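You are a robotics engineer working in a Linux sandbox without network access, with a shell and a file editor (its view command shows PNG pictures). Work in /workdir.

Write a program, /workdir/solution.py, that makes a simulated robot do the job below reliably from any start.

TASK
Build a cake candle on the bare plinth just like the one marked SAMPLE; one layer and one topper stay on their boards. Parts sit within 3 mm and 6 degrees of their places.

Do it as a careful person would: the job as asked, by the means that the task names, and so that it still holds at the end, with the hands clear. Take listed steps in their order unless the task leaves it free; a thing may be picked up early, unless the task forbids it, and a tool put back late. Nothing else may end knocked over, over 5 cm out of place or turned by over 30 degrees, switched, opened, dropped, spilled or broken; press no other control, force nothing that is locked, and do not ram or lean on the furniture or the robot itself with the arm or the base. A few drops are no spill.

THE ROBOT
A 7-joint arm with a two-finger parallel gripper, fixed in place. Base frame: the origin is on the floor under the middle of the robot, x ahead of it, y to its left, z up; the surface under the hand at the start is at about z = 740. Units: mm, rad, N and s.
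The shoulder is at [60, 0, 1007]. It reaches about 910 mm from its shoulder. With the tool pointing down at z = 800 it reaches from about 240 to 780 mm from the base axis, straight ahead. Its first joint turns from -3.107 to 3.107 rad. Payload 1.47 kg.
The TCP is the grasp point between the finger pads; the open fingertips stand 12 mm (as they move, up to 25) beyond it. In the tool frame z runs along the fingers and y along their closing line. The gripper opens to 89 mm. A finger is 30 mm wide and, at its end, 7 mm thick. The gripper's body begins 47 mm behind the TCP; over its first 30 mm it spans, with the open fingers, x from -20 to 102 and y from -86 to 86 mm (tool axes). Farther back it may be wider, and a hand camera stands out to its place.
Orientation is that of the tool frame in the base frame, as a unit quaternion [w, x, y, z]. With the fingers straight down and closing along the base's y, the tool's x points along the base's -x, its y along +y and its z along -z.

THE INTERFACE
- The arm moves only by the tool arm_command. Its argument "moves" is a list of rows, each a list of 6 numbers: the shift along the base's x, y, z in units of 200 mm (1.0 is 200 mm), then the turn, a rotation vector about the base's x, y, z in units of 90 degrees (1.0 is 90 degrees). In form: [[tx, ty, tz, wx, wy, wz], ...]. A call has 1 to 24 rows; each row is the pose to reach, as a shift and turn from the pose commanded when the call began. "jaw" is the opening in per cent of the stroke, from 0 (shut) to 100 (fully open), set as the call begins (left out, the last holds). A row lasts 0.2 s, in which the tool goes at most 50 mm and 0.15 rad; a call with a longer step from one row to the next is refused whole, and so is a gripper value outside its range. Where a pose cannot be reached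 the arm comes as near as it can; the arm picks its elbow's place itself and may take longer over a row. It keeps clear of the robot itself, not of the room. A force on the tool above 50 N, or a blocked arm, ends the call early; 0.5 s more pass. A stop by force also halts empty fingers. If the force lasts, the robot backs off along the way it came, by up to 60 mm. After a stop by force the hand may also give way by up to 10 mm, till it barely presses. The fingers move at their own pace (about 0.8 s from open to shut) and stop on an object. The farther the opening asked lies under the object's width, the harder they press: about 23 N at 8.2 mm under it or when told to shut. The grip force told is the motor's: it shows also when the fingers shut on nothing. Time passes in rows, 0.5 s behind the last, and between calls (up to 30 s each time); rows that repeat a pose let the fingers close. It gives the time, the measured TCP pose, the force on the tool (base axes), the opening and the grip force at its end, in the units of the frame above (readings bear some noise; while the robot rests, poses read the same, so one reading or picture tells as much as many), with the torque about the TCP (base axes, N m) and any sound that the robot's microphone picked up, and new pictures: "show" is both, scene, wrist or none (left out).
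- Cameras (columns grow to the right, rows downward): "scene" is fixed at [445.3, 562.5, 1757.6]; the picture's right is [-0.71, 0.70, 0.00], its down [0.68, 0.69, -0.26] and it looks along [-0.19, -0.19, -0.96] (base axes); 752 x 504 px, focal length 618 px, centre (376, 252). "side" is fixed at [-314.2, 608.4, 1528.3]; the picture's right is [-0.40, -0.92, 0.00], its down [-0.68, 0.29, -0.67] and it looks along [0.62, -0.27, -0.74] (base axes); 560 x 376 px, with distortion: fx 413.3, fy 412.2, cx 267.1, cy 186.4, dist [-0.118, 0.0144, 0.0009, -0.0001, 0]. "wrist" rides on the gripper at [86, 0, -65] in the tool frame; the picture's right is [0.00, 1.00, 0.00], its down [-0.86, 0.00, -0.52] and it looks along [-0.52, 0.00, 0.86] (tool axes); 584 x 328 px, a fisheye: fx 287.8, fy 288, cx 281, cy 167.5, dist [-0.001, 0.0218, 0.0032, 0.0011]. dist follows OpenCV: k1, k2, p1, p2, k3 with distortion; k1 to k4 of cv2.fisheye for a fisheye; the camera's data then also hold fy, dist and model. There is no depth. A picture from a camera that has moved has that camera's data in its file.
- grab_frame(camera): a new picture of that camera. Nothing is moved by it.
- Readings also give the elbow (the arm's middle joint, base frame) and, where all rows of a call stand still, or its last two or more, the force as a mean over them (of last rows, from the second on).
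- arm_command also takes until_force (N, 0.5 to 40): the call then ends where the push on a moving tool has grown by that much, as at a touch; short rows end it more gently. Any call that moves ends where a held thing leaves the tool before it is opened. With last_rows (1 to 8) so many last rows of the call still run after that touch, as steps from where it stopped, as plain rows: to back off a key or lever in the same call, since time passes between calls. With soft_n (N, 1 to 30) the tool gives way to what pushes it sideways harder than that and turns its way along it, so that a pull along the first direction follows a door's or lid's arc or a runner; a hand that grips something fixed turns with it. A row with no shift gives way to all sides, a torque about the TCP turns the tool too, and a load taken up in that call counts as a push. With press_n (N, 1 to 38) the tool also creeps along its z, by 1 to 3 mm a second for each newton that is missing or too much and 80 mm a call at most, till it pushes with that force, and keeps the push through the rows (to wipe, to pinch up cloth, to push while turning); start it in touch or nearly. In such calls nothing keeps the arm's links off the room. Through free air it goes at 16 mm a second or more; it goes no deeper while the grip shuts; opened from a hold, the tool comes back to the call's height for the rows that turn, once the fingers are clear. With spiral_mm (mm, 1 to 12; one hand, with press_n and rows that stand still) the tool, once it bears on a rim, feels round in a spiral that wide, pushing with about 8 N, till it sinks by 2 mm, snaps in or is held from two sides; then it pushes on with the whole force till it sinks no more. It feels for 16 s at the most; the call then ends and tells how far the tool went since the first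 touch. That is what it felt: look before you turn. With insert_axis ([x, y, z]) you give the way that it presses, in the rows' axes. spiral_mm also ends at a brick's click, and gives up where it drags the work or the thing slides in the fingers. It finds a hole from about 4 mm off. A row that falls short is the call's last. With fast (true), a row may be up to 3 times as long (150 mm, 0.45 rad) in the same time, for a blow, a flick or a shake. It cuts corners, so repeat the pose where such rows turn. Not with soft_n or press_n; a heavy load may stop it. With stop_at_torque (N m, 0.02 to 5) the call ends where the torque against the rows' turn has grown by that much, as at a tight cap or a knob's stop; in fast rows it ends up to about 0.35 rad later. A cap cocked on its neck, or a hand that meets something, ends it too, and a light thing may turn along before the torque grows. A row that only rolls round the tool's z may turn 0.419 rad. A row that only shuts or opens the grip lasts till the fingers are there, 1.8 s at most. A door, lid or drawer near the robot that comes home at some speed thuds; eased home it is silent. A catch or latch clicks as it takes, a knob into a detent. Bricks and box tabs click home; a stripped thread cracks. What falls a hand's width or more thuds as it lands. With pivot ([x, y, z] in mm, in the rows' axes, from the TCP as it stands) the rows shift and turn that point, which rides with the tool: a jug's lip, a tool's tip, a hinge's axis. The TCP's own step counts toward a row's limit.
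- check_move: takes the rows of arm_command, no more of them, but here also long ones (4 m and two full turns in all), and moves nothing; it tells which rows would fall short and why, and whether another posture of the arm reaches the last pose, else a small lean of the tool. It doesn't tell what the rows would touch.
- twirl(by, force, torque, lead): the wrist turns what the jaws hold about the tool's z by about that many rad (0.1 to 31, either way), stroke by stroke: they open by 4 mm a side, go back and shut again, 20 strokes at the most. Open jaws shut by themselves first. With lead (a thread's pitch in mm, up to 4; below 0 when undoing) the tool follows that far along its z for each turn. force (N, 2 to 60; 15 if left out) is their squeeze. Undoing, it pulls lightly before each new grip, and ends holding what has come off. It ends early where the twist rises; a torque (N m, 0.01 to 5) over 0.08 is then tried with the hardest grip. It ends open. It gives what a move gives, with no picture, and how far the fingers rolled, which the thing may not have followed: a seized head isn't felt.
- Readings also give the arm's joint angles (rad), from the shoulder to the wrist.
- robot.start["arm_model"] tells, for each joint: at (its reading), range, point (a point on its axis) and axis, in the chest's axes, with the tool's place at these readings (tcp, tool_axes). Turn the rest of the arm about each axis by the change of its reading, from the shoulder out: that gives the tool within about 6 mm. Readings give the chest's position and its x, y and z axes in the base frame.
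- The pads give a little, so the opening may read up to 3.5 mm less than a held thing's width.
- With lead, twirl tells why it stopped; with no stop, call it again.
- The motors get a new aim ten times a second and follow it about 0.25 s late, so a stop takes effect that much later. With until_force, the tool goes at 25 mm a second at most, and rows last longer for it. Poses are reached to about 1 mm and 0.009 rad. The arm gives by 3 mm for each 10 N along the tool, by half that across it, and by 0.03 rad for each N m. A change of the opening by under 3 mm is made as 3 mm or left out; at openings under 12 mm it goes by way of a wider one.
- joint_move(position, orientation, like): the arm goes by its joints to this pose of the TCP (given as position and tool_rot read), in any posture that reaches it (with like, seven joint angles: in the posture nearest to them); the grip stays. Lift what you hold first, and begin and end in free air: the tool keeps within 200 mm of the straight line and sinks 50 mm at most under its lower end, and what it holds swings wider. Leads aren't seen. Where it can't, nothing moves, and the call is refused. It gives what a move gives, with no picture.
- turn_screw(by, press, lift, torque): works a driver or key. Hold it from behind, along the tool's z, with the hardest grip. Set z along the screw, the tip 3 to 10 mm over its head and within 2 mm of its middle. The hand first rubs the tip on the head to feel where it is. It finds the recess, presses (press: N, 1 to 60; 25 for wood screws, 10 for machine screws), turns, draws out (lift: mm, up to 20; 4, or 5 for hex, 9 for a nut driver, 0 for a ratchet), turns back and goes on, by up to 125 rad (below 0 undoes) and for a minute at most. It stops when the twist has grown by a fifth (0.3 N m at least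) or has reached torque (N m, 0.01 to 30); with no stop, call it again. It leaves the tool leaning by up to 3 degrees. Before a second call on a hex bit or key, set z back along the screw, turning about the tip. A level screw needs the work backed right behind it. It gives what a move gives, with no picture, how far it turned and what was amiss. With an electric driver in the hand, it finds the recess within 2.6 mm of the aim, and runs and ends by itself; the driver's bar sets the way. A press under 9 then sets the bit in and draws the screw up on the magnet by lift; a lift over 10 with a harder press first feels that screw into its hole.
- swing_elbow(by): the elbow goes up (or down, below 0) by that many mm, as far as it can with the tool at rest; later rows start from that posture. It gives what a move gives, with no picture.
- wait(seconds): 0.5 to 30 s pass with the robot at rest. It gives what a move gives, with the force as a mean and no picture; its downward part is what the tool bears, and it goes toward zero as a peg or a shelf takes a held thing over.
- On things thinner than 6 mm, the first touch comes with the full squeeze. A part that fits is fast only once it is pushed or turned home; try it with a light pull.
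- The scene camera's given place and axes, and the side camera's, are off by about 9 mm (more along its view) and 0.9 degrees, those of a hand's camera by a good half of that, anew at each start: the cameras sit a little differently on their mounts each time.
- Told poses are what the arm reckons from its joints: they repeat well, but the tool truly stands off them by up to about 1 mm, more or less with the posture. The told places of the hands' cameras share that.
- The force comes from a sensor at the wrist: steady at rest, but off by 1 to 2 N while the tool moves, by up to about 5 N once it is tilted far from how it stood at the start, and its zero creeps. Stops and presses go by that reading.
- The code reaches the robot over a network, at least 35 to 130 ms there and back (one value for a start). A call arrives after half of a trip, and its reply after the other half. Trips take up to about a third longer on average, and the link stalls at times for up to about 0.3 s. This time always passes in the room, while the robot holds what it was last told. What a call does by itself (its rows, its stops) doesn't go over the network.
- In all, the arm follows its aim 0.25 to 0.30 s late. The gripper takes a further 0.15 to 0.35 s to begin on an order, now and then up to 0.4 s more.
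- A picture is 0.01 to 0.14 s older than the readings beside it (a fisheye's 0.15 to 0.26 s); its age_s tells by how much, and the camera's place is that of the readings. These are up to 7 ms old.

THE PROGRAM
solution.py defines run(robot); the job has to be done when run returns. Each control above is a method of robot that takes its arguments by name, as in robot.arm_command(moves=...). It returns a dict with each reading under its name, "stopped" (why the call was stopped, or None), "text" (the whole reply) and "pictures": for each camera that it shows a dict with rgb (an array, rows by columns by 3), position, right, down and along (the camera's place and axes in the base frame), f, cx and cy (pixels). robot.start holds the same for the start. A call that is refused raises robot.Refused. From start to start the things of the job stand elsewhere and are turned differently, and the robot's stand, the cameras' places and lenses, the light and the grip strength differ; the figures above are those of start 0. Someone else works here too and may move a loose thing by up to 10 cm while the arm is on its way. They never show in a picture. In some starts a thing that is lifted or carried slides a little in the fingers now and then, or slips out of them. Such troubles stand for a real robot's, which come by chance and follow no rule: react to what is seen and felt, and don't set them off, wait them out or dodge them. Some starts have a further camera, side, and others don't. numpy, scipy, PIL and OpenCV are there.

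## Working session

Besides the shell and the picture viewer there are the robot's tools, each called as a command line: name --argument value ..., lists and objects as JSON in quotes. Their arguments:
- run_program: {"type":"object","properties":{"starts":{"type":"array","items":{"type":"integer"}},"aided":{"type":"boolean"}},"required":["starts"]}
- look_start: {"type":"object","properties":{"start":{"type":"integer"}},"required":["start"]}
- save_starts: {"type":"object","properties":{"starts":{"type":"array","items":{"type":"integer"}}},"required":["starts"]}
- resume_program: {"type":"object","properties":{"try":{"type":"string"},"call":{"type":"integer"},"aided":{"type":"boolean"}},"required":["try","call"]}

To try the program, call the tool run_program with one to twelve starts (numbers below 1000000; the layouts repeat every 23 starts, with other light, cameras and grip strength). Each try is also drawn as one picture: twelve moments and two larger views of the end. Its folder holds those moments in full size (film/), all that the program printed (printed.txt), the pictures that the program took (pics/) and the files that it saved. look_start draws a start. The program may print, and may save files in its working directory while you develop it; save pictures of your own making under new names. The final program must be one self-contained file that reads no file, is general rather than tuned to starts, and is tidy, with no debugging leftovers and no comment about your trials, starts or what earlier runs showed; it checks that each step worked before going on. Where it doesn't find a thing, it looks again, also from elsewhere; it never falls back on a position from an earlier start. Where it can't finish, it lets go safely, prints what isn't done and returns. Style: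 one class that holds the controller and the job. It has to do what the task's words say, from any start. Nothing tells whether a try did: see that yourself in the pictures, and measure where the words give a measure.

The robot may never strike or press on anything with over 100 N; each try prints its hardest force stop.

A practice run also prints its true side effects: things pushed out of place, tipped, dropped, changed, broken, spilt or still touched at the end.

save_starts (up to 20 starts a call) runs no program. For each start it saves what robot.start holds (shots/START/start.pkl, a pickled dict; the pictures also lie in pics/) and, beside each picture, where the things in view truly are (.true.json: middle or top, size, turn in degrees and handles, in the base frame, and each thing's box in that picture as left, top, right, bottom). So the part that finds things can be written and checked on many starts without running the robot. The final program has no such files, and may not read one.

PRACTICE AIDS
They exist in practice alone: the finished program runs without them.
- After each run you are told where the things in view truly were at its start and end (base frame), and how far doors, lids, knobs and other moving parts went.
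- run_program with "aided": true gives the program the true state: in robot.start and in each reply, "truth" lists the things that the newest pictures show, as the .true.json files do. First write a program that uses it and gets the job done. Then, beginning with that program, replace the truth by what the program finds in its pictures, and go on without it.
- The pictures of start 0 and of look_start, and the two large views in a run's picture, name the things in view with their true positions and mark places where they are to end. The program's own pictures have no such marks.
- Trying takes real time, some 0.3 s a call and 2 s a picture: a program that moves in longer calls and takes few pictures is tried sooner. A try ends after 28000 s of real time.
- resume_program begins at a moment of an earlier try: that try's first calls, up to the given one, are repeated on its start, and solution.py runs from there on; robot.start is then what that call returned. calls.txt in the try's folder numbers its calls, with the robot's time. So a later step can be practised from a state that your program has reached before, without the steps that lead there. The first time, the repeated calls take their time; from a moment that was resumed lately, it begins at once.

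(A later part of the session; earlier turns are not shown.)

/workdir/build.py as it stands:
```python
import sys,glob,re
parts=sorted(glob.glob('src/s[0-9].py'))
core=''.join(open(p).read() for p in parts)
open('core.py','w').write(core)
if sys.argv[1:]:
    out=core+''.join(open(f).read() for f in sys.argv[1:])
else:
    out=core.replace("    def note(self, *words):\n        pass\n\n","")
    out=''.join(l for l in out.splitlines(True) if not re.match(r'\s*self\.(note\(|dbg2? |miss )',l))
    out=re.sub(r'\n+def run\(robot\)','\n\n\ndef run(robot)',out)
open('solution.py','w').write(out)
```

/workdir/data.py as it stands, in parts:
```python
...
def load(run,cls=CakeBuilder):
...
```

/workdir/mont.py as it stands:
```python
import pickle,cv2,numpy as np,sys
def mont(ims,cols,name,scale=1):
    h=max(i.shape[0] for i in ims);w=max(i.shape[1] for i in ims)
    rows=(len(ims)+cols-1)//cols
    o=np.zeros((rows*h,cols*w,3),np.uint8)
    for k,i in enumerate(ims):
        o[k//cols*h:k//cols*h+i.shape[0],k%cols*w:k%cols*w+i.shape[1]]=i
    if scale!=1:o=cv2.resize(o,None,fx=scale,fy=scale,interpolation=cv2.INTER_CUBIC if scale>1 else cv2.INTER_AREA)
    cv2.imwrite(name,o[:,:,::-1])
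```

```bash
cd /workdir && for s in 462 467 482; do echo == $s; grep -E "(pick|close|lowered|pushed|spiral|seat) (swirl|macaron)|measured (swirl|macaron) 0\.[6-9]" runs/036_start$s/notes.txt | uniq -f1 | cut -c1-130 | tail -22 | grep -v "^ *[0-9]* measured" ; done; python3 - <<'E'
from data import *
b,V,K=load('036_start463')
C=[v for v in V if v.call<75]
print([v.call for v in C])
ims=[cv2.resize(v.rgb,None,fx=0.4,fy=0.4,interpolation=cv2.INTER_AREA) for v in C][:36]
cv2.imwrite('v/pl.png',cv2.cvtColor(np.vstack([np.hstack(ims[i:i+6]) for i in range(0,36,6)]),cv2.COLOR_RGB2BGR))
E
```

```text
== 462
 256 lowered macaron -0.4 0.0
 262 seat macaron [-0.4, 0.2, 0.0, 0.0]
 266 seat swirl [216.5, 191.9, -64.0, 1.6]
 266 pick swirl [0.0, 0.0, 26.4] 0.0 
 269 close swirl 0.54 [-0.5, 0.7, 0.0]
 277 lowered swirl -0.4 0.0
 284 seat swirl [-0.2, -0.3, 0.0, 0.0]
 288 seat swirl [-346.0, 149.7, -64.0, 7.1]
 288 pick swirl [0.0, 0.0, 26.4] 0.0 
 291 close swirl 0.58 [0.1, -0.3, 0.0]
 299 lowered swirl -0.5 0.0
 307 seat swirl [-0.9, -0.9, 0.0, 0.0]
== 467
 203 lowered macaron -0.7 0.0
 209 seat macaron [0.3, -0.0, 0.0, 0.0]
 213 seat swirl [231.2, 188.5, -64.0, 3.4]
 213 pick swirl [0.0, -0.0, 26.4] 0.0 
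 216 close swirl 0.7 [-0.6, 0.4, 0.0]
 224 lowered swirl -0.5 0.0
 230 seat swirl [0.4, -0.2, 0.0, 0.0]
 234 seat swirl [-260.4, 4.8, -64.0, 5.6]
 234 pick swirl [-0.0, -0.0, 26.4] 0.0 
 237 close swirl 0.66 [-0.5, 0.2, 0.0]
 245 lowered swirl -0.6 0.0
 251 seat swirl [-0.5, -0.6, 0.0, 0.0]
== 482
 220 lowered macaron -0.4 0.0
 226 seat macaron [0.4, 0.8, -0.0, 0.0]
 230 seat swirl [232.7, 106.0, -64.0, 3.3]
 230 pick swirl [-0.0, 0.0, 26.4] 0.0 
 233 close swirl 0.44 [0.3, 0.4, 0.0]
 241 lowered swirl -0.5 0.0
 247 seat swirl [-0.9, 0.2, -0.0, 0.0]
 251 seat swirl [-245.4, 98.4, -64.0, 2.3]
 251 pick swirl [0.0, -0.0, 26.4] 0.0 
 254 close swirl 0.5 [-0.2, -0.4, 0.0]
 264 lowered swirl -0.5 0.0
 270 seat swirl [-0.9, -0.2, -0.0, 0.0]
[4, 6, 8, 10, 12, 14, 16, 18, 20, 22, 24, 26, 28, 30, 32, 34, 36, 38, 40, 43, 45, 47, 49, 51, 53, 55, 57, 59, 61, 63, 65, 67, 69, 71, 73]Traceback (most recent call last):
  File "<stdin>", line 6, in <module>
    return _nx.concatenate(arrs, 0, dtype=dtype, casting=casting)
           ~~~~~~~~~~~~~~~^^^^^^^^^^^^^^^^^^^^^^^^^^^^^^^^^^^^^^^
ValueError: all the input array dimensions except for the concatenation axis must match exactly, but along dimension 1, the array at index 0 has size 1404 and the array at index 5 has size 1170
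```

View /workdir/v/pl.png

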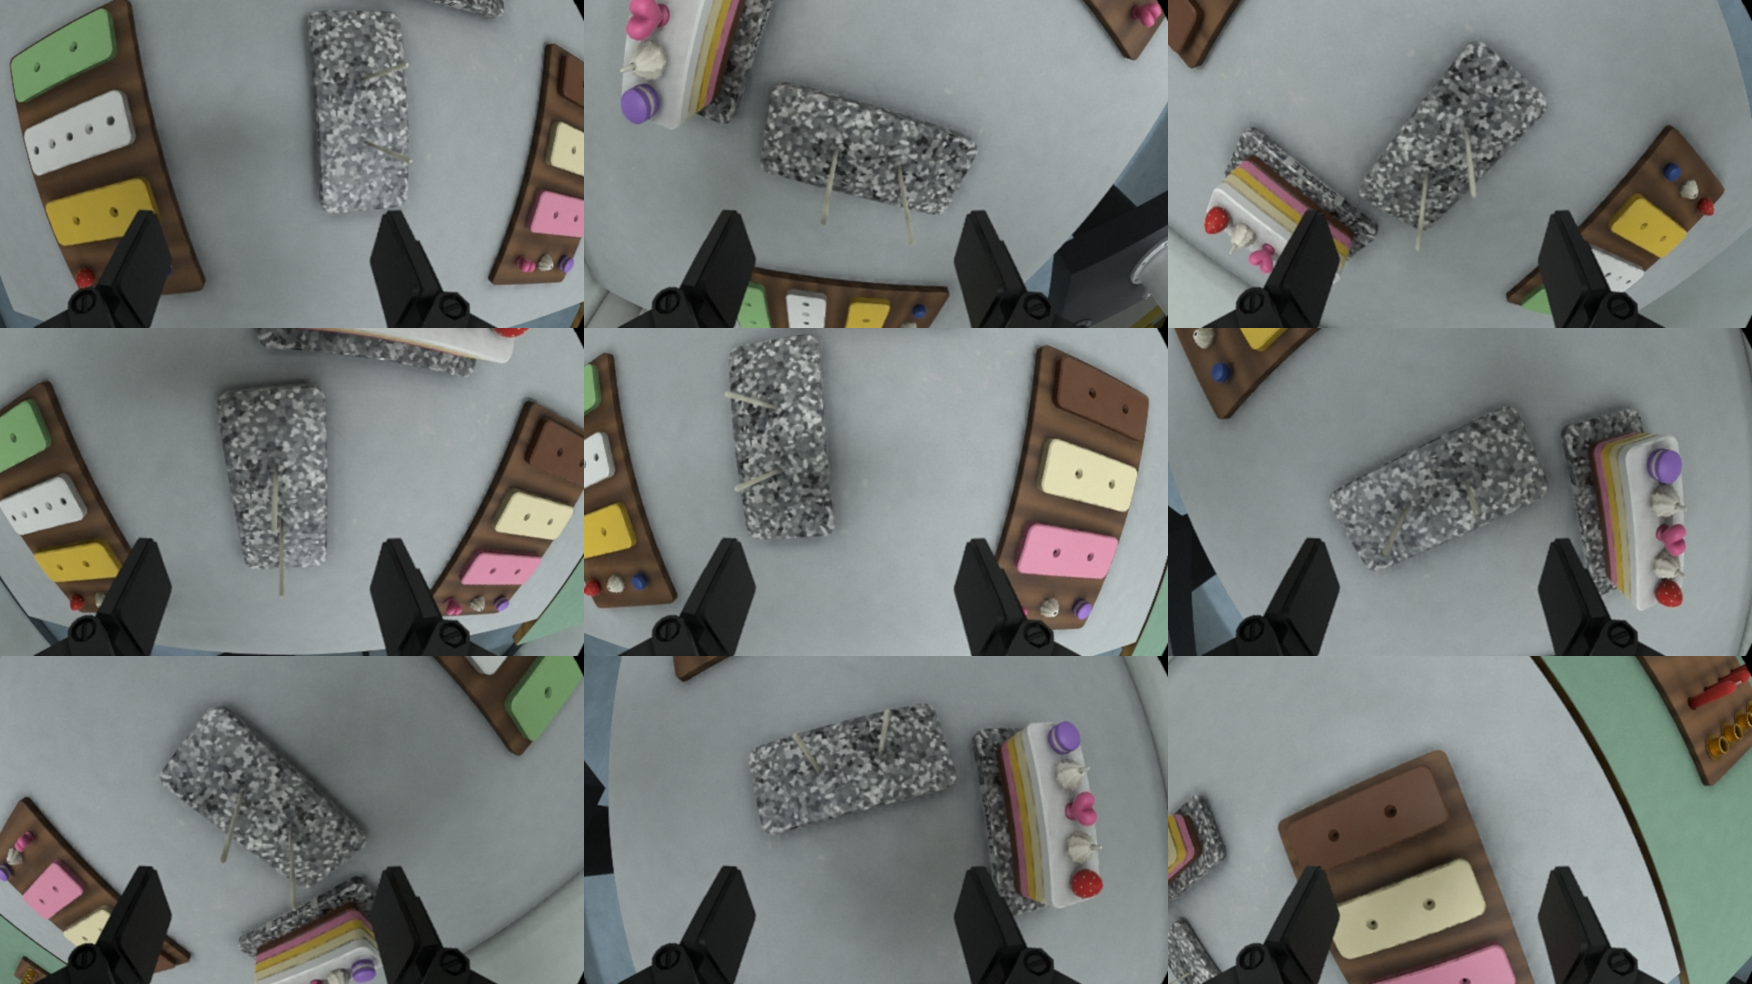

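```bash
cd /workdir && python3 build.py && wc -l solution.py && awk 'length>100' solution.py | wc -l && grep -nE "note\(|dbg|pickle|open\(|truth|TODO|start [0-9]+" solution.py | head; python3 -c "import ast;ast.parse(open('solution.py').read())"; python3 -m pyflakes solution.py 2>&1 | head
```

```text
1512 solution.py
0
python3.13: No module named pyflakes
```

```bash
cd /workdir && sed -n 1,520p solution.py
```

```text
"""Builds a copy of the sample cake candle on the bare plinth.

Lengths are in mm, angles in rad, and a pose is a 4 x 4 matrix in the base frame. A part's
origin is the middle of the face that it stands on, with z up and x along its longer side.
"""
import contextlib
import functools
import itertools
from types import SimpleNamespace as Record

import cv2
import numpy as np
from scipy import ndimage, optimize, spatial
from scipy.spatial.transform import Rotation

# The arm and the hand.
STROKE = 89.0
STRAIGHTEST_ELBOW = 0.68
FINGERS = [0, 1, 4, 5]      # which of the hand's boxes are the fingers
CAMERA_DOWN = 0.54          # the tool's pitch at which the wrist camera looks straight down
MAP_STEP = 2.5
APPROACH = 45.0             # the length of the guarded way down to a part
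TOUCH = 7.0                 # the force, in N, that ends a guarded move
PICK_PLAY, RELEASE_PLAY = 14.0, 7.0     # how much wider than a part the fingers open

# The kit.
TABLE_HEIGHT = 740.0
BOARD = np.array([168.0, 296.0, 12.0])
PLINTH = np.array([172.0, 80.0, 16.0])
LAYER = np.array([136.0, 50.0, 12.0])
WICKS = (-26.0, 26.0)
WICK_LENGTH = 87.0
PEG_HOLES = (0.0, -52.0, 52.0)
PEG_LENGTH = 9.0
NARROWEST_TOPPER = 12.0
LAYER_COUNT = 5

# Where the camera goes: distances and bearings of the usual and of a wider survey, and the views
# of the plinth as a turn of the hand and the camera's place ahead of, beside and above it.
SURVEYS = ((400, 530, 660, 790), (-0.55, 0.0, 0.55)), ((720, 590, 460), (-0.8, -0.27, 0.27, 0.8))
PLINTH_VIEWS = ((0.0, 0, 70, 225), (-1.2, 115, 0, 195), (-2.4, 120, 0, 200), (0.0, 165, 0, 200),
                (0.0, 0, -70, 225), (1.2, 52, 0, 215), (2.4, 115, 0, 195))

# Tolerances of the job, and how often a part is tried.
PLACE_ERROR = 3.0
TURN_ERROR = np.radians(6)
TRIES = 12

LAYERS = ("brown", "pink", "yellow", "cream", "white", "green")
PEGGED = ("heart", "strawberry", "macaron", "blueberry")

# Logarithms of brightness, red/green and blue/green, less those of the grey table.
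COLOURS = {
    "brown": (-0.7, 0.345, -0.21), "pink": (0.1, 0.42, 0.15), "yellow": (-0.1, 0.19, -0.82),
    "cream": (0.3, 0.07, -0.21), "white": (0.3, 0.02, -0.01), "green": (-0.1, -0.23, -0.36),
    "heart": (-0.2, 0.76, 0.34), "strawberry": (-0.8, 1.2, -0.08), "macaron": (0.0, 0.27, 0.49),
    "blueberry": (-0.6, -0.22, 0.46), "swirl": (0.0, 0.06, -0.095),
    "wood": (-0.7, 0.3, -0.255), "table": (0.0, 0.0, 0.0),
}
# Radius against height of the round toppers, and of the heart's foot.
PROFILES = {
    "swirl": ((7.5, 0), (10.2, 2), (11, 4.5), (9.8, 8.5), (7.8, 12.5), (3.6, 18)),
    "strawberry": ((5.5, 0), (8.8, 3), (10.4, 8), (9.8, 13), (7.4, 18.5), (2.8, 24)),
    "macaron": ((8.5, 0), (10.8, 2.5), (10.9, 10), (10.8, 14.5), (8, 17), (2, 18)),
    "blueberry": ((4.5, 0), (8, 3.5), (9.4, 8.5), (8.6, 13), (6.5, 16.5)),
    "heart": ((6.3, 0), (6.3, 2)),
    "lump": ((15, 10),),        # what any topper fits into, however it lies
}
# The tilts at which a topper comes to rest when it isn't upright.
RESTING_TILTS = {"swirl": (90, 128), "strawberry": (101,), "macaron": (90, 140, 180),
                 "blueberry": (100, 150, 180), "heart": (92, 180)}

UP = np.array([0.0, 0.0, 1.0])
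MOTIONS = np.eye(6)
OUTWARD = np.array([(np.cos(angle), np.sin(angle)) for angle in np.radians(range(0, 360, 8))])


class Setback(Exception):
    """Something went otherwise than planned; the step is worth another try."""


def shift(x=0.0, y=0.0, z=0.0):
    frame = np.eye(4)
    frame[:3, 3] = x, y, z
    return frame


def turn(x=0.0, y=0.0, z=0.0):
    frame = np.eye(4)
    frame[:3, :3] = cv2.Rodrigues(np.array([x, y, z], float))[0]
    return frame


def pose(axes, position):
    frame = shift(*position)
    frame[:3, :3] = axes
    return frame


def apply(frame, points):
    return np.asarray(points) @ frame[:3, :3].T + frame[:3, 3]


def offset(start, goal):
    """The shift and the rotation vector, in base axes, that lead from one pose to another."""
    rotation = Rotation.from_matrix(goal[:3, :3] @ start[:3, :3].T)
    return goal[:3, 3] - start[:3, 3], rotation.as_rotvec()


def gap(first, second):
    return np.linalg.norm(first[:3, 3] - second[:3, 3])


def heading(frame):
    return np.arctan2(frame[1, 0], frame[0, 0])


def tilt(frame):
    return np.arccos(np.clip(frame[2, 2], -1, 1))


def turn_between(first, second):
    cosine = (np.vdot(first[:3, :3], second[:3, :3]) - 1) / 2
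    return np.arccos(np.clip(cosine, -1, 1))


def camera_pose(picture):
    axes = np.transpose([picture[axis] for axis in ("right", "down", "along")])
    return pose(Rotation.from_matrix(axes).as_matrix(), picture["position"])


def hand_axes(bearing, pitch):
    """The tool pointing down, with its camera towards `bearing`, then pitched that way."""
    return turn(z=bearing) @ turn(x=np.pi) @ turn(y=pitch)


def direction(angle):
    return np.stack([np.cos(angle), np.sin(angle), np.zeros_like(angle)], -1)


def circle(count):
    return direction(np.arange(count) * 2 * np.pi / count)


def grid(*axes):
    return np.stack(np.meshgrid(*axes, indexing="ij"), -1).astype(float)


def peak(score):
    """The row and column of a map's maximum, to a fraction of a cell; None if on the border."""
    row, column = np.unravel_index(score.argmax(), score.shape)
    if not (0 < row < score.shape[0] - 1 and 0 < column < score.shape[1] - 1):
        return None
    before, middle, after = np.c_[score[row - 1:row + 2, column], score[row, column - 1:column + 2]]
    return (row, column) + (before - after) / (2 * (before + after - 2 * middle) - 1e-12)


def box_points(low, high, step):
    """Points on the faces of a box."""
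    counts = (np.subtract(high, low) / step).astype(int) + 2
    points = grid(*map(np.linspace, low, high, counts)).reshape(-1, 3)
    return points[((points == low) | (points == high)).any(1)]


def outline(points):
    return cv2.convexHull(np.float32(points[:, :2]))


def distance_to(polygon, points):
    """How near points come to an outline, seen from above; below zero inside it."""
    return -max(cv2.pointPolygonTest(polygon, (x, y), True) for x, y, _ in points)


def slab(size, below=0.0):
    """The corners of a box that stands on the origin, sunk by so much."""
    return box_points(size * (-0.5, -0.5, 0), size * (0.5, 0.5, 1), np.inf) - below * UP


def fingertip(opening):
    """How far the fingertips stand beyond the TCP."""
    return np.sqrt(55.0 ** 2 - (opening / 2 - 9.035) ** 2) - 30.04


def backed_off(tool, way):
    """The tool moved upwards, but square to its closing line, so that the pads rub on nothing."""
    up = UP - tool[:3, 1] * tool[2, 1]
    return shift(*way * up / np.linalg.norm(up)) @ tool


def hand_boxes(opening):
    """The hand as boxes (low corner, high corner) in the tool frame, the fingers first."""
    half, tip = opening / 2, fingertip(opening)
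    one_side = np.array([[(-15, half, tip - 14), (15, half + 8, tip)],
                         [(-15, half, tip - 36), (15, half + 16, tip - 14)],
                         [(-20, half, -47), (20, half + 30, tip - 36)],
                         [(-10, half, -85), (10, 61 + 0.29 * opening, tip - 50)]])
    other_side = np.sort(one_side * (1, -1, 1), axis=1)
    body = [[(-20, -58, -77), (20, 58, -47)], [(-40, -58, -190), (40, 58, -77)],
            [(-60, -60, -290), (60, 60, -190)]]
    camera = [[(30, -22, -130), (105, 22, -56)]]
    return np.concatenate([one_side, other_side, body, camera])


@functools.lru_cache(None)
def hand_points(*openings):
    """Points on the fingers and on the rest of the hand, at each of these openings."""
    boxes = np.array([hand_boxes(opening) for opening in openings])
    parts = (boxes[:, FINGERS], 2.5), (np.delete(boxes, FINGERS, axis=1), 8)
    return [np.unique(np.concatenate([box_points(*box, step) for box in part.reshape(-1, 2, 3)]),
                      axis=0) for part, step in parts]


@functools.lru_cache(None)
def shape(kind):
    """Points on a part's surface, in its own frame."""
    if kind in LAYERS:
        points = box_points(LAYER * (-0.5, -0.5, 0), LAYER * (0.5, 0.5, 1), 4)
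        return points[np.linalg.norm(np.maximum(np.abs(points[:, :2]) - (58, 15), 0), axis=1) < 11]
    radii, heights = np.transpose(PROFILES[kind])
    levels = np.union1d(heights, np.arange(0, heights[-1], 3))
    rings = [circle(24) * np.interp(level, heights, radii) + level * UP for level in levels]
    if kind == "heart":
        rings += [circle(24)[:, [0, 2, 1]] * radius + (x, y, 17) for x in (-5.6, 5.6)
                  for y, radius in ((-6, 3.6), (-3.5, 6), (3.5, 6), (6, 3.6))]
    if kind in PEGGED:
        rings += [circle(12) * radius - UP * PEG_LENGTH * share
                  for radius, share in ((3.5, 0.4), (3.5, 0.85), (2.4, 1))]
    return np.concatenate(rings)


def spins(kind):
    """The turns about its own axis that leave a part looking the same."""
    count = 2 if kind in LAYERS or kind == "heart" else 24
    return np.array([turn(z=angle) for angle in np.arange(count) * 2 * np.pi / count])


@functools.lru_cache(None)
def grips(kind, aslant):
    """The ways to hold a part, the safest first: the risk, its width, and the tool in its frame."""
    places, pitches, asides = [0], np.arange(-4, 17) * 0.2, (0, -5, 5, -9, 9, -12, 12)
    if kind in LAYERS:
        places, pitches, asides = np.arange(-45, 46, 15), np.arange(-2, 5) * 0.15, [0]
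        edge = shift(0, LAYER[1] / 2 - 5, LAYER[2] / 2) @ turn(x=-np.pi / 2)
        rolls = (0, -0.12, 0.12) if aslant else (0,)
        faces = [(LAYER[1], shift(z=9) @ turn(x=roll)) for roll in rolls]
        faces += [(LAYER[2], edge @ spin) for spin in spins(kind)]
    elif kind == "heart":
        faces = [(12, shift(z=13)), (23, shift(z=17) @ turn(z=np.pi / 2))]
    else:
        radius, height = max(PROFILES[kind])
        faces = [(2 * radius, shift(z=height))]
    ways = []
    for (rank, (width, face)), along, pitch, aside, depth in itertools.product(
            enumerate(faces), places, pitches, asides, (10, 7.5, 6, 4.5, 3)):
        pad = min(15 - abs(aside), depth)
        risk = 2 * abs(pitch) + abs(along) / 25 + 6 / pad + abs(aside) / 50 + 1.5 * bool(rank)
        grasp = shift(along) @ face @ hand_axes(0, pitch)
        ways.append((risk, width, grasp @ shift(-aside, 0, depth - fingertip(width))))
    return sorted(ways, key=lambda way: way[0])


def key_points(kind):
    """What is looked for in a picture: a layer's wick holes, or the middle of a topper."""
    return grid(WICKS, [0], LAYER[2:]).reshape(2, 3) if kind in LAYERS else np.array([10 * UP])


def likeness(colours, kind):
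    """From 0 to 1, how well colours suit a kind of thing, lit or shaded; 0 where unseen."""
    light, *tint = COLOURS[kind]
    hue = np.linalg.norm(colours[..., 1:] - tint, axis=-1) / (0.03 + 0.2 * np.hypot(*tint))
    shade = np.maximum(np.abs(colours[..., 0] - light + 0.15) - 0.55, 0) / 0.2
    return np.nan_to_num(np.exp(-(hue ** 2 + shade ** 2) / 2))


def ring_mean(image, inner, outer, step, side=(0, 0)):
    """The mean over a ring round each cell of a map, or over the ring's half on one side."""
    span = np.arange(-int(outer / step), int(outer / step) + 1) * step
    cells = grid(span, span)
    radius = np.linalg.norm(cells, axis=-1)
    ring = (inner <= radius) & (radius <= outer) & (cells @ side >= 0)
    return cv2.filter2D(np.float32(image), -1, np.float32(ring / ring.sum()))


class CakeBuilder:
    """The arm's controller and the job."""

    def __init__(self, robot):
        self.robot = robot
        self.state = robot.start
        self.arm = robot.start["arm_model"]
        self.chest = pose(np.transpose(self.state["chest axes"]), self.state["chest position"])
        self.shoulder = apply(self.chest, self.arm["point"][1])
        x, y, z = self.arm["tool_axes"] @ np.subtract(self.arm["point"][5], self.arm["tcp"])
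        links = np.linalg.norm(np.diff(self.arm["point"][1::2], axis=0), axis=1)
        self.wrist, self.arm_length = z * UP, links.sum() + np.hypot(x, y)
        self.lens = robot.start["pictures"]["wrist"]
        self.mount = self.told_mount = np.linalg.inv(self.tool) @ camera_pose(self.lens)
        self.table = TABLE_HEIGHT
        self.table_colour = np.zeros(3, np.float32)
        self.plinth = self.sample = self.granite = self.bare = self.held = None
        self.boards, self.parts, self.steps = [], [], []
        self.homes = {}             # by kind, where the hand first took a part
        self.setbacks = 0

    # ---------------------------------------------------------------- the arm

    @property
    def tool(self):
        w, x, y, z = self.state["tool_rot"]
        return pose(Rotation.from_quat([x, y, z, w]).as_matrix(), self.state["position"])

    def bearing(self, point):
        return np.arctan2(point[1] - self.shoulder[1], point[0] - self.shoulder[0])

    def forward(self, joints):
        """The tool's pose and the Jacobian at these joint angles."""
        frame, points, axes = self.chest, [], []
        changes = joints - self.arm["at"]
        for point, axis, change in zip(self.arm["point"], self.arm["axis"], changes):
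            points.append(apply(frame, point))
            axes.append(frame[:3, :3] @ axis)
            joint = turn(*np.multiply(axis, change))
            joint[:3, 3] = point - joint[:3, :3] @ point
            frame = frame @ joint
        tool = frame @ pose(np.transpose(self.arm["tool_axes"]), self.arm["tcp"])
        return tool, np.c_[np.cross(axes, tool[:3, 3] - points), axes].T

    def solve(self, goal):
        """Joint angles that reach a pose with the elbow up and room to spare, or None."""
        if np.linalg.norm(apply(goal, self.wrist) - self.shoulder) > self.arm_length:
            return None
        # The last joint keeps well off its stops till setbacks call for every way there is.
        spare = np.r_[np.full(6, 0.06), 0.36 if self.setbacks < 2 else -0.1]
        low, high = np.transpose(self.arm["range"]) + (spare, -spare)
        weights = np.repeat([1 / 300, 1], 3)
        for wrist_roll in (0.0, 2.2, -2.2):
            joints = np.array([self.bearing(goal[:3, 3]), 0.4, 0, 1.8, wrist_roll, 1.2, 0])
            joints[6] = heading(np.linalg.inv(self.forward(joints)[0]) @ goal)
            for _ in range(20):
                tool, jacobian = self.forward(joints)
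                error = np.concatenate(offset(tool, goal)) * weights
                if np.linalg.norm(error) < 1e-3:
                    joints = (joints + np.pi) % (2 * np.pi) - np.pi
                    if joints[5] > 0.3 and np.all((low < joints) & (joints < high)):
                        return joints
                    break
                jacobian = np.delete(jacobian, 2, axis=1) * weights[:, None]
                step = np.linalg.solve(jacobian.T @ jacobian + 1e-4 * np.eye(6), jacobian.T @ error)
                joints += np.insert(step, 2, 0) / max(1, np.abs(step).max() / 0.6)
                joints[3] = max(joints[3], STRAIGHTEST_ELBOW)
        return None

    def within_reach(self, goal):
        """The pose, drawn towards the shoulder by as much as the arm needs."""
        inward = -direction(self.bearing(goal[:3, 3]))
        for back in range(0, 200, 5):
            if self.solve(shift(*back * inward) @ goal) is not None:
                return shift(*back * inward) @ goal
        return goal

    def raised(self, tool, hold=None):
        """The pose, lifted so that the hand and its load would pass over the wicks."""
        points, hold = list(hand_points(20, STROKE)), hold or self.held
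        if hold:
            points.append(apply(np.linalg.inv(hold.grasp), shape(hold.part.kind)))
        lowest = (np.concatenate(points) @ tool[2, :3]).min() + tool[2, 3]
        return shift(z=max(self.table + PLINTH[2] + WICK_LENGTH + 10 - lowest, 0)) @ tool

    def update(self, reply):
        """Takes in the readings after a move, and notices when the load has been lost."""
        self.state = reply
        if self.held and reply["gripper_width"] < self.held.reading - 6:
            part, self.held = self.held.part, None
            part.pose, part.dropped = shift(*self.tool[:2, 3], self.table + BOARD[2] / 2), True
            raise Setback(f"the {part.kind} part slipped out of the fingers")

    def command(self, poses, **options):
        offsets = [offset(self.tool, goal) for goal in poses]
        rows = [np.r_[way / 200, rotation / (np.pi / 2)].tolist() for way, rotation in offsets]
        self.update(self.robot.arm_command(moves=rows, **options))

    def move(self, *goals, pace=40.0, settle=1, **options):
        """Goes through the goals on straight lines; tells how far from the last it ends."""
        poses, start = [], self.tool
        for goal in goals:
            way, rotation = offset(start, goal)
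            rows = int(max(np.linalg.norm(way) / pace, np.linalg.norm(rotation) / 0.125)) + 1
            for share in np.linspace(0, 1, rows + 1)[1:]:
                axes = (turn(*rotation * share) @ start)[:3, :3]
                poses.append(pose(axes, start[:3, 3] + way * share))
            start = goal
        poses += [start] * settle
        for first in range(0, len(poses), 24):
            self.command(poses[first:first + 24], **options)
            if self.state["stopped"] or gap(self.tool, poses[first:first + 24][-1]) > 8:
                break
        return gap(self.tool, start)

    def set_opening(self, opening):
        self.command([self.tool] * 3, jaw=float(np.clip(100 * opening / STROKE, 0, 100)))

    def rise(self):
        """Lifts the hand clear of everything; fingers that are still shutting may halt it once."""
        for _ in range(2):
            clear = self.raised(self.tool)
            if gap(clear, self.tool) < 2 or self.move(self.within_reach(clear), settle=0) < 8:
                return
        raise Setback("the hand could not rise")

    def repose(self, goal, joints):
        """Goes by the joints to a pose well above the goal, so as to bring the elbow up again."""
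        start, goal = (self.within_reach(shift(z=55) @ end) for end in (self.tool, goal))
        self.move(start, settle=0)
        x, y, z, w = Rotation.from_matrix(goal[:3, :3]).as_quat()
        with contextlib.suppress(self.robot.Refused):
            self.update(self.robot.joint_move(position=goal[:3, 3].tolist(),
                                              orientation=[w, x, y, z], like=joints.tolist()))

    def travel(self, goal, opening=None):
        """Goes up, across by way of the joints' own path, and down to a pose in free air."""
        over = self.within_reach(self.raised(goal))
        joints = self.solve(over)
        if joints is None:
            raise Setback("a pose is out of reach")
        options = {} if opening is None else {"jaw": min(100 * opening / STROKE, 100.0)}
        self.rise()
        for again in (False, True):
            if again or abs(self.state["joint angles"][2]) > 0.6:
                self.repose(over, joints)
            start = np.array(self.state["joint angles"])
            shares = np.linspace(0, 1, int(np.abs(joints - start).max() / 0.5) + 2)[1:-1]
            way = [self.raised(self.forward(start + (joints - start) * s)[0]) for s in shares]
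            short = self.move(*way, over, settle=2, **options)
            if short < 3 and turn_between(self.tool, over) < 0.03:
                break
        else:
            raise Setback("the arm did not get where it was going")
        if gap(over, goal) > 1 and self.move(goal, settle=2) > 3:
            raise Setback("the arm was held up on its way down")

    # ---------------------------------------------------------------- the wrist camera

    def photograph(self):
        """A view whose pixels hold the logarithms of brightness, red/green and blue/green."""
        picture = self.robot.grab_frame(camera="wrist")["pictures"]["wrist"]
        light = np.log(cv2.GaussianBlur(np.float32(picture["rgb"]), (0, 0), 0.5) + 4)
        red, green, blue = light.transpose(2, 0, 1)
        image = np.dstack([light.mean(2), red - green, blue - green])
        # The camera's axes are told more finely than the tool's.
        tool = pose(camera_pose(picture)[:3, :3] @ self.told_mount[:3, :3].T, self.tool[:3, 3])
        return Record(tool=tool, opening=self.state["gripper_width"], image=image)

    def project(self, view, points):
        local = apply(np.linalg.inv(view.tool @ self.mount), points)
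        radius = np.hypot(local[..., 0], local[..., 1]) + 1e-9
        angle = np.arctan2(radius, local[..., 2])
        bent = angle * np.polyval([*self.lens["dist"][::-1], 1], angle ** 2) / radius
        focal, centre = (self.lens["f"], self.lens["fy"]), (self.lens["cx"], self.lens["cy"])
        return local[..., :2] * bent[..., None] * focal + centre

    def pixel_colours(self, view, pixels):
        """The colours of these pixels, relative to the table's; NaN where unseen."""
        rows = np.float32(pixels).reshape(len(pixels), -1, 2)
        seen = cv2.remap(view.image, rows, None, cv2.INTER_LINEAR, borderValue=(np.nan,) * 3)
        return seen.reshape(*pixels.shape[:-1], 3) - self.table_colour

    def colours(self, view, points):
        return self.pixel_colours(view, self.project(view, points))

    def eye(self, view):
        return apply(view.tool, self.mount[:3, 3])

    def rays(self, view, pixels):
        """The camera's place and the unit directions of these pixels."""
        focal, centre = (self.lens["f"], self.lens["fy"]), (self.lens["cx"], self.lens["cy"])
        plane = (pixels - centre) / focal
        angle = bent = np.linalg.norm(plane, axis=-1, keepdims=True) + 1e-9
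        for _ in range(6):
            angle = bent / np.polyval([*self.lens["dist"][::-1], 1], angle ** 2)
        local = np.concatenate([plane * np.sin(angle) / bent, np.cos(angle)], -1)
        camera = view.tool @ self.mount
        return camera[:3, 3], local @ camera[:3, :3].T

    def ground_points(self, view, pixels, height):
        eye, rays = self.rays(view, pixels)
        return eye + rays * (height - eye[2]) / rays[..., 2:]

    def without(self, view, *things, fingers=True):
        """A copy of a view in which the fingers and these convex clouds of points are unseen."""
        image, clouds = view.image.copy(), list(things)
        if fingers:
            for low, high in hand_boxes(view.opening)[FINGERS]:
                clouds.append(apply(view.tool, box_points(low - 8, high + 8, 12)))
        for cloud in clouds:
            outline = cv2.convexHull(np.int32(self.project(view, cloud).round()))
            cv2.fillConvexPoly(image, outline, (np.nan,) * 3)
        return Record(tool=view.tool, opening=view.opening, image=image)

    def look(self, eye, target, bearing=None):
        """Photographs the target's points from `eye`, or from as near to it as the arm can."""
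        bearing = self.bearing(eye) if bearing is None else bearing
        inward, size = -direction(self.bearing(eye)), np.array(self.lens["rgb"].shape[1::-1])
        swings = sorted(np.arange(-5, 6) * 0.5, key=abs)
        for back, swing, less in itertools.product(range(0, 250, 50), swings, (0.0, 0.2, 0.4)):
            way = np.mean(target, 0) - eye - back * inward
            pitch = CAMERA_DOWN + np.arctan2(way @ direction(bearing + swing), -way[2])
            goal = hand_axes(bearing + swing, np.clip(pitch, -0.15, 0.6) - less)
            goal = self.raised(shift(*eye + back * inward - apply(goal, self.mount[:3, 3])) @ goal)
            pixels = self.project(Record(tool=goal), target)
            if np.all((20 < pixels) & (pixels < size - (20, 60))) and self.solve(goal) is not None:
                self.travel(goal, STROKE if self.held is None else None)
                return self.photograph()
        raise Setback("a viewpoint is out of reach")

    # ---------------------------------------------------------------- plinths and boards

    def mosaic(self, views, height):
        """A map of the views at one height: its points and their colours, rows along x."""
        eyes = np.array([self.eye(view) for view in views])
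        low, high = eyes.min(0) - 300, eyes.max(0) + 300
```

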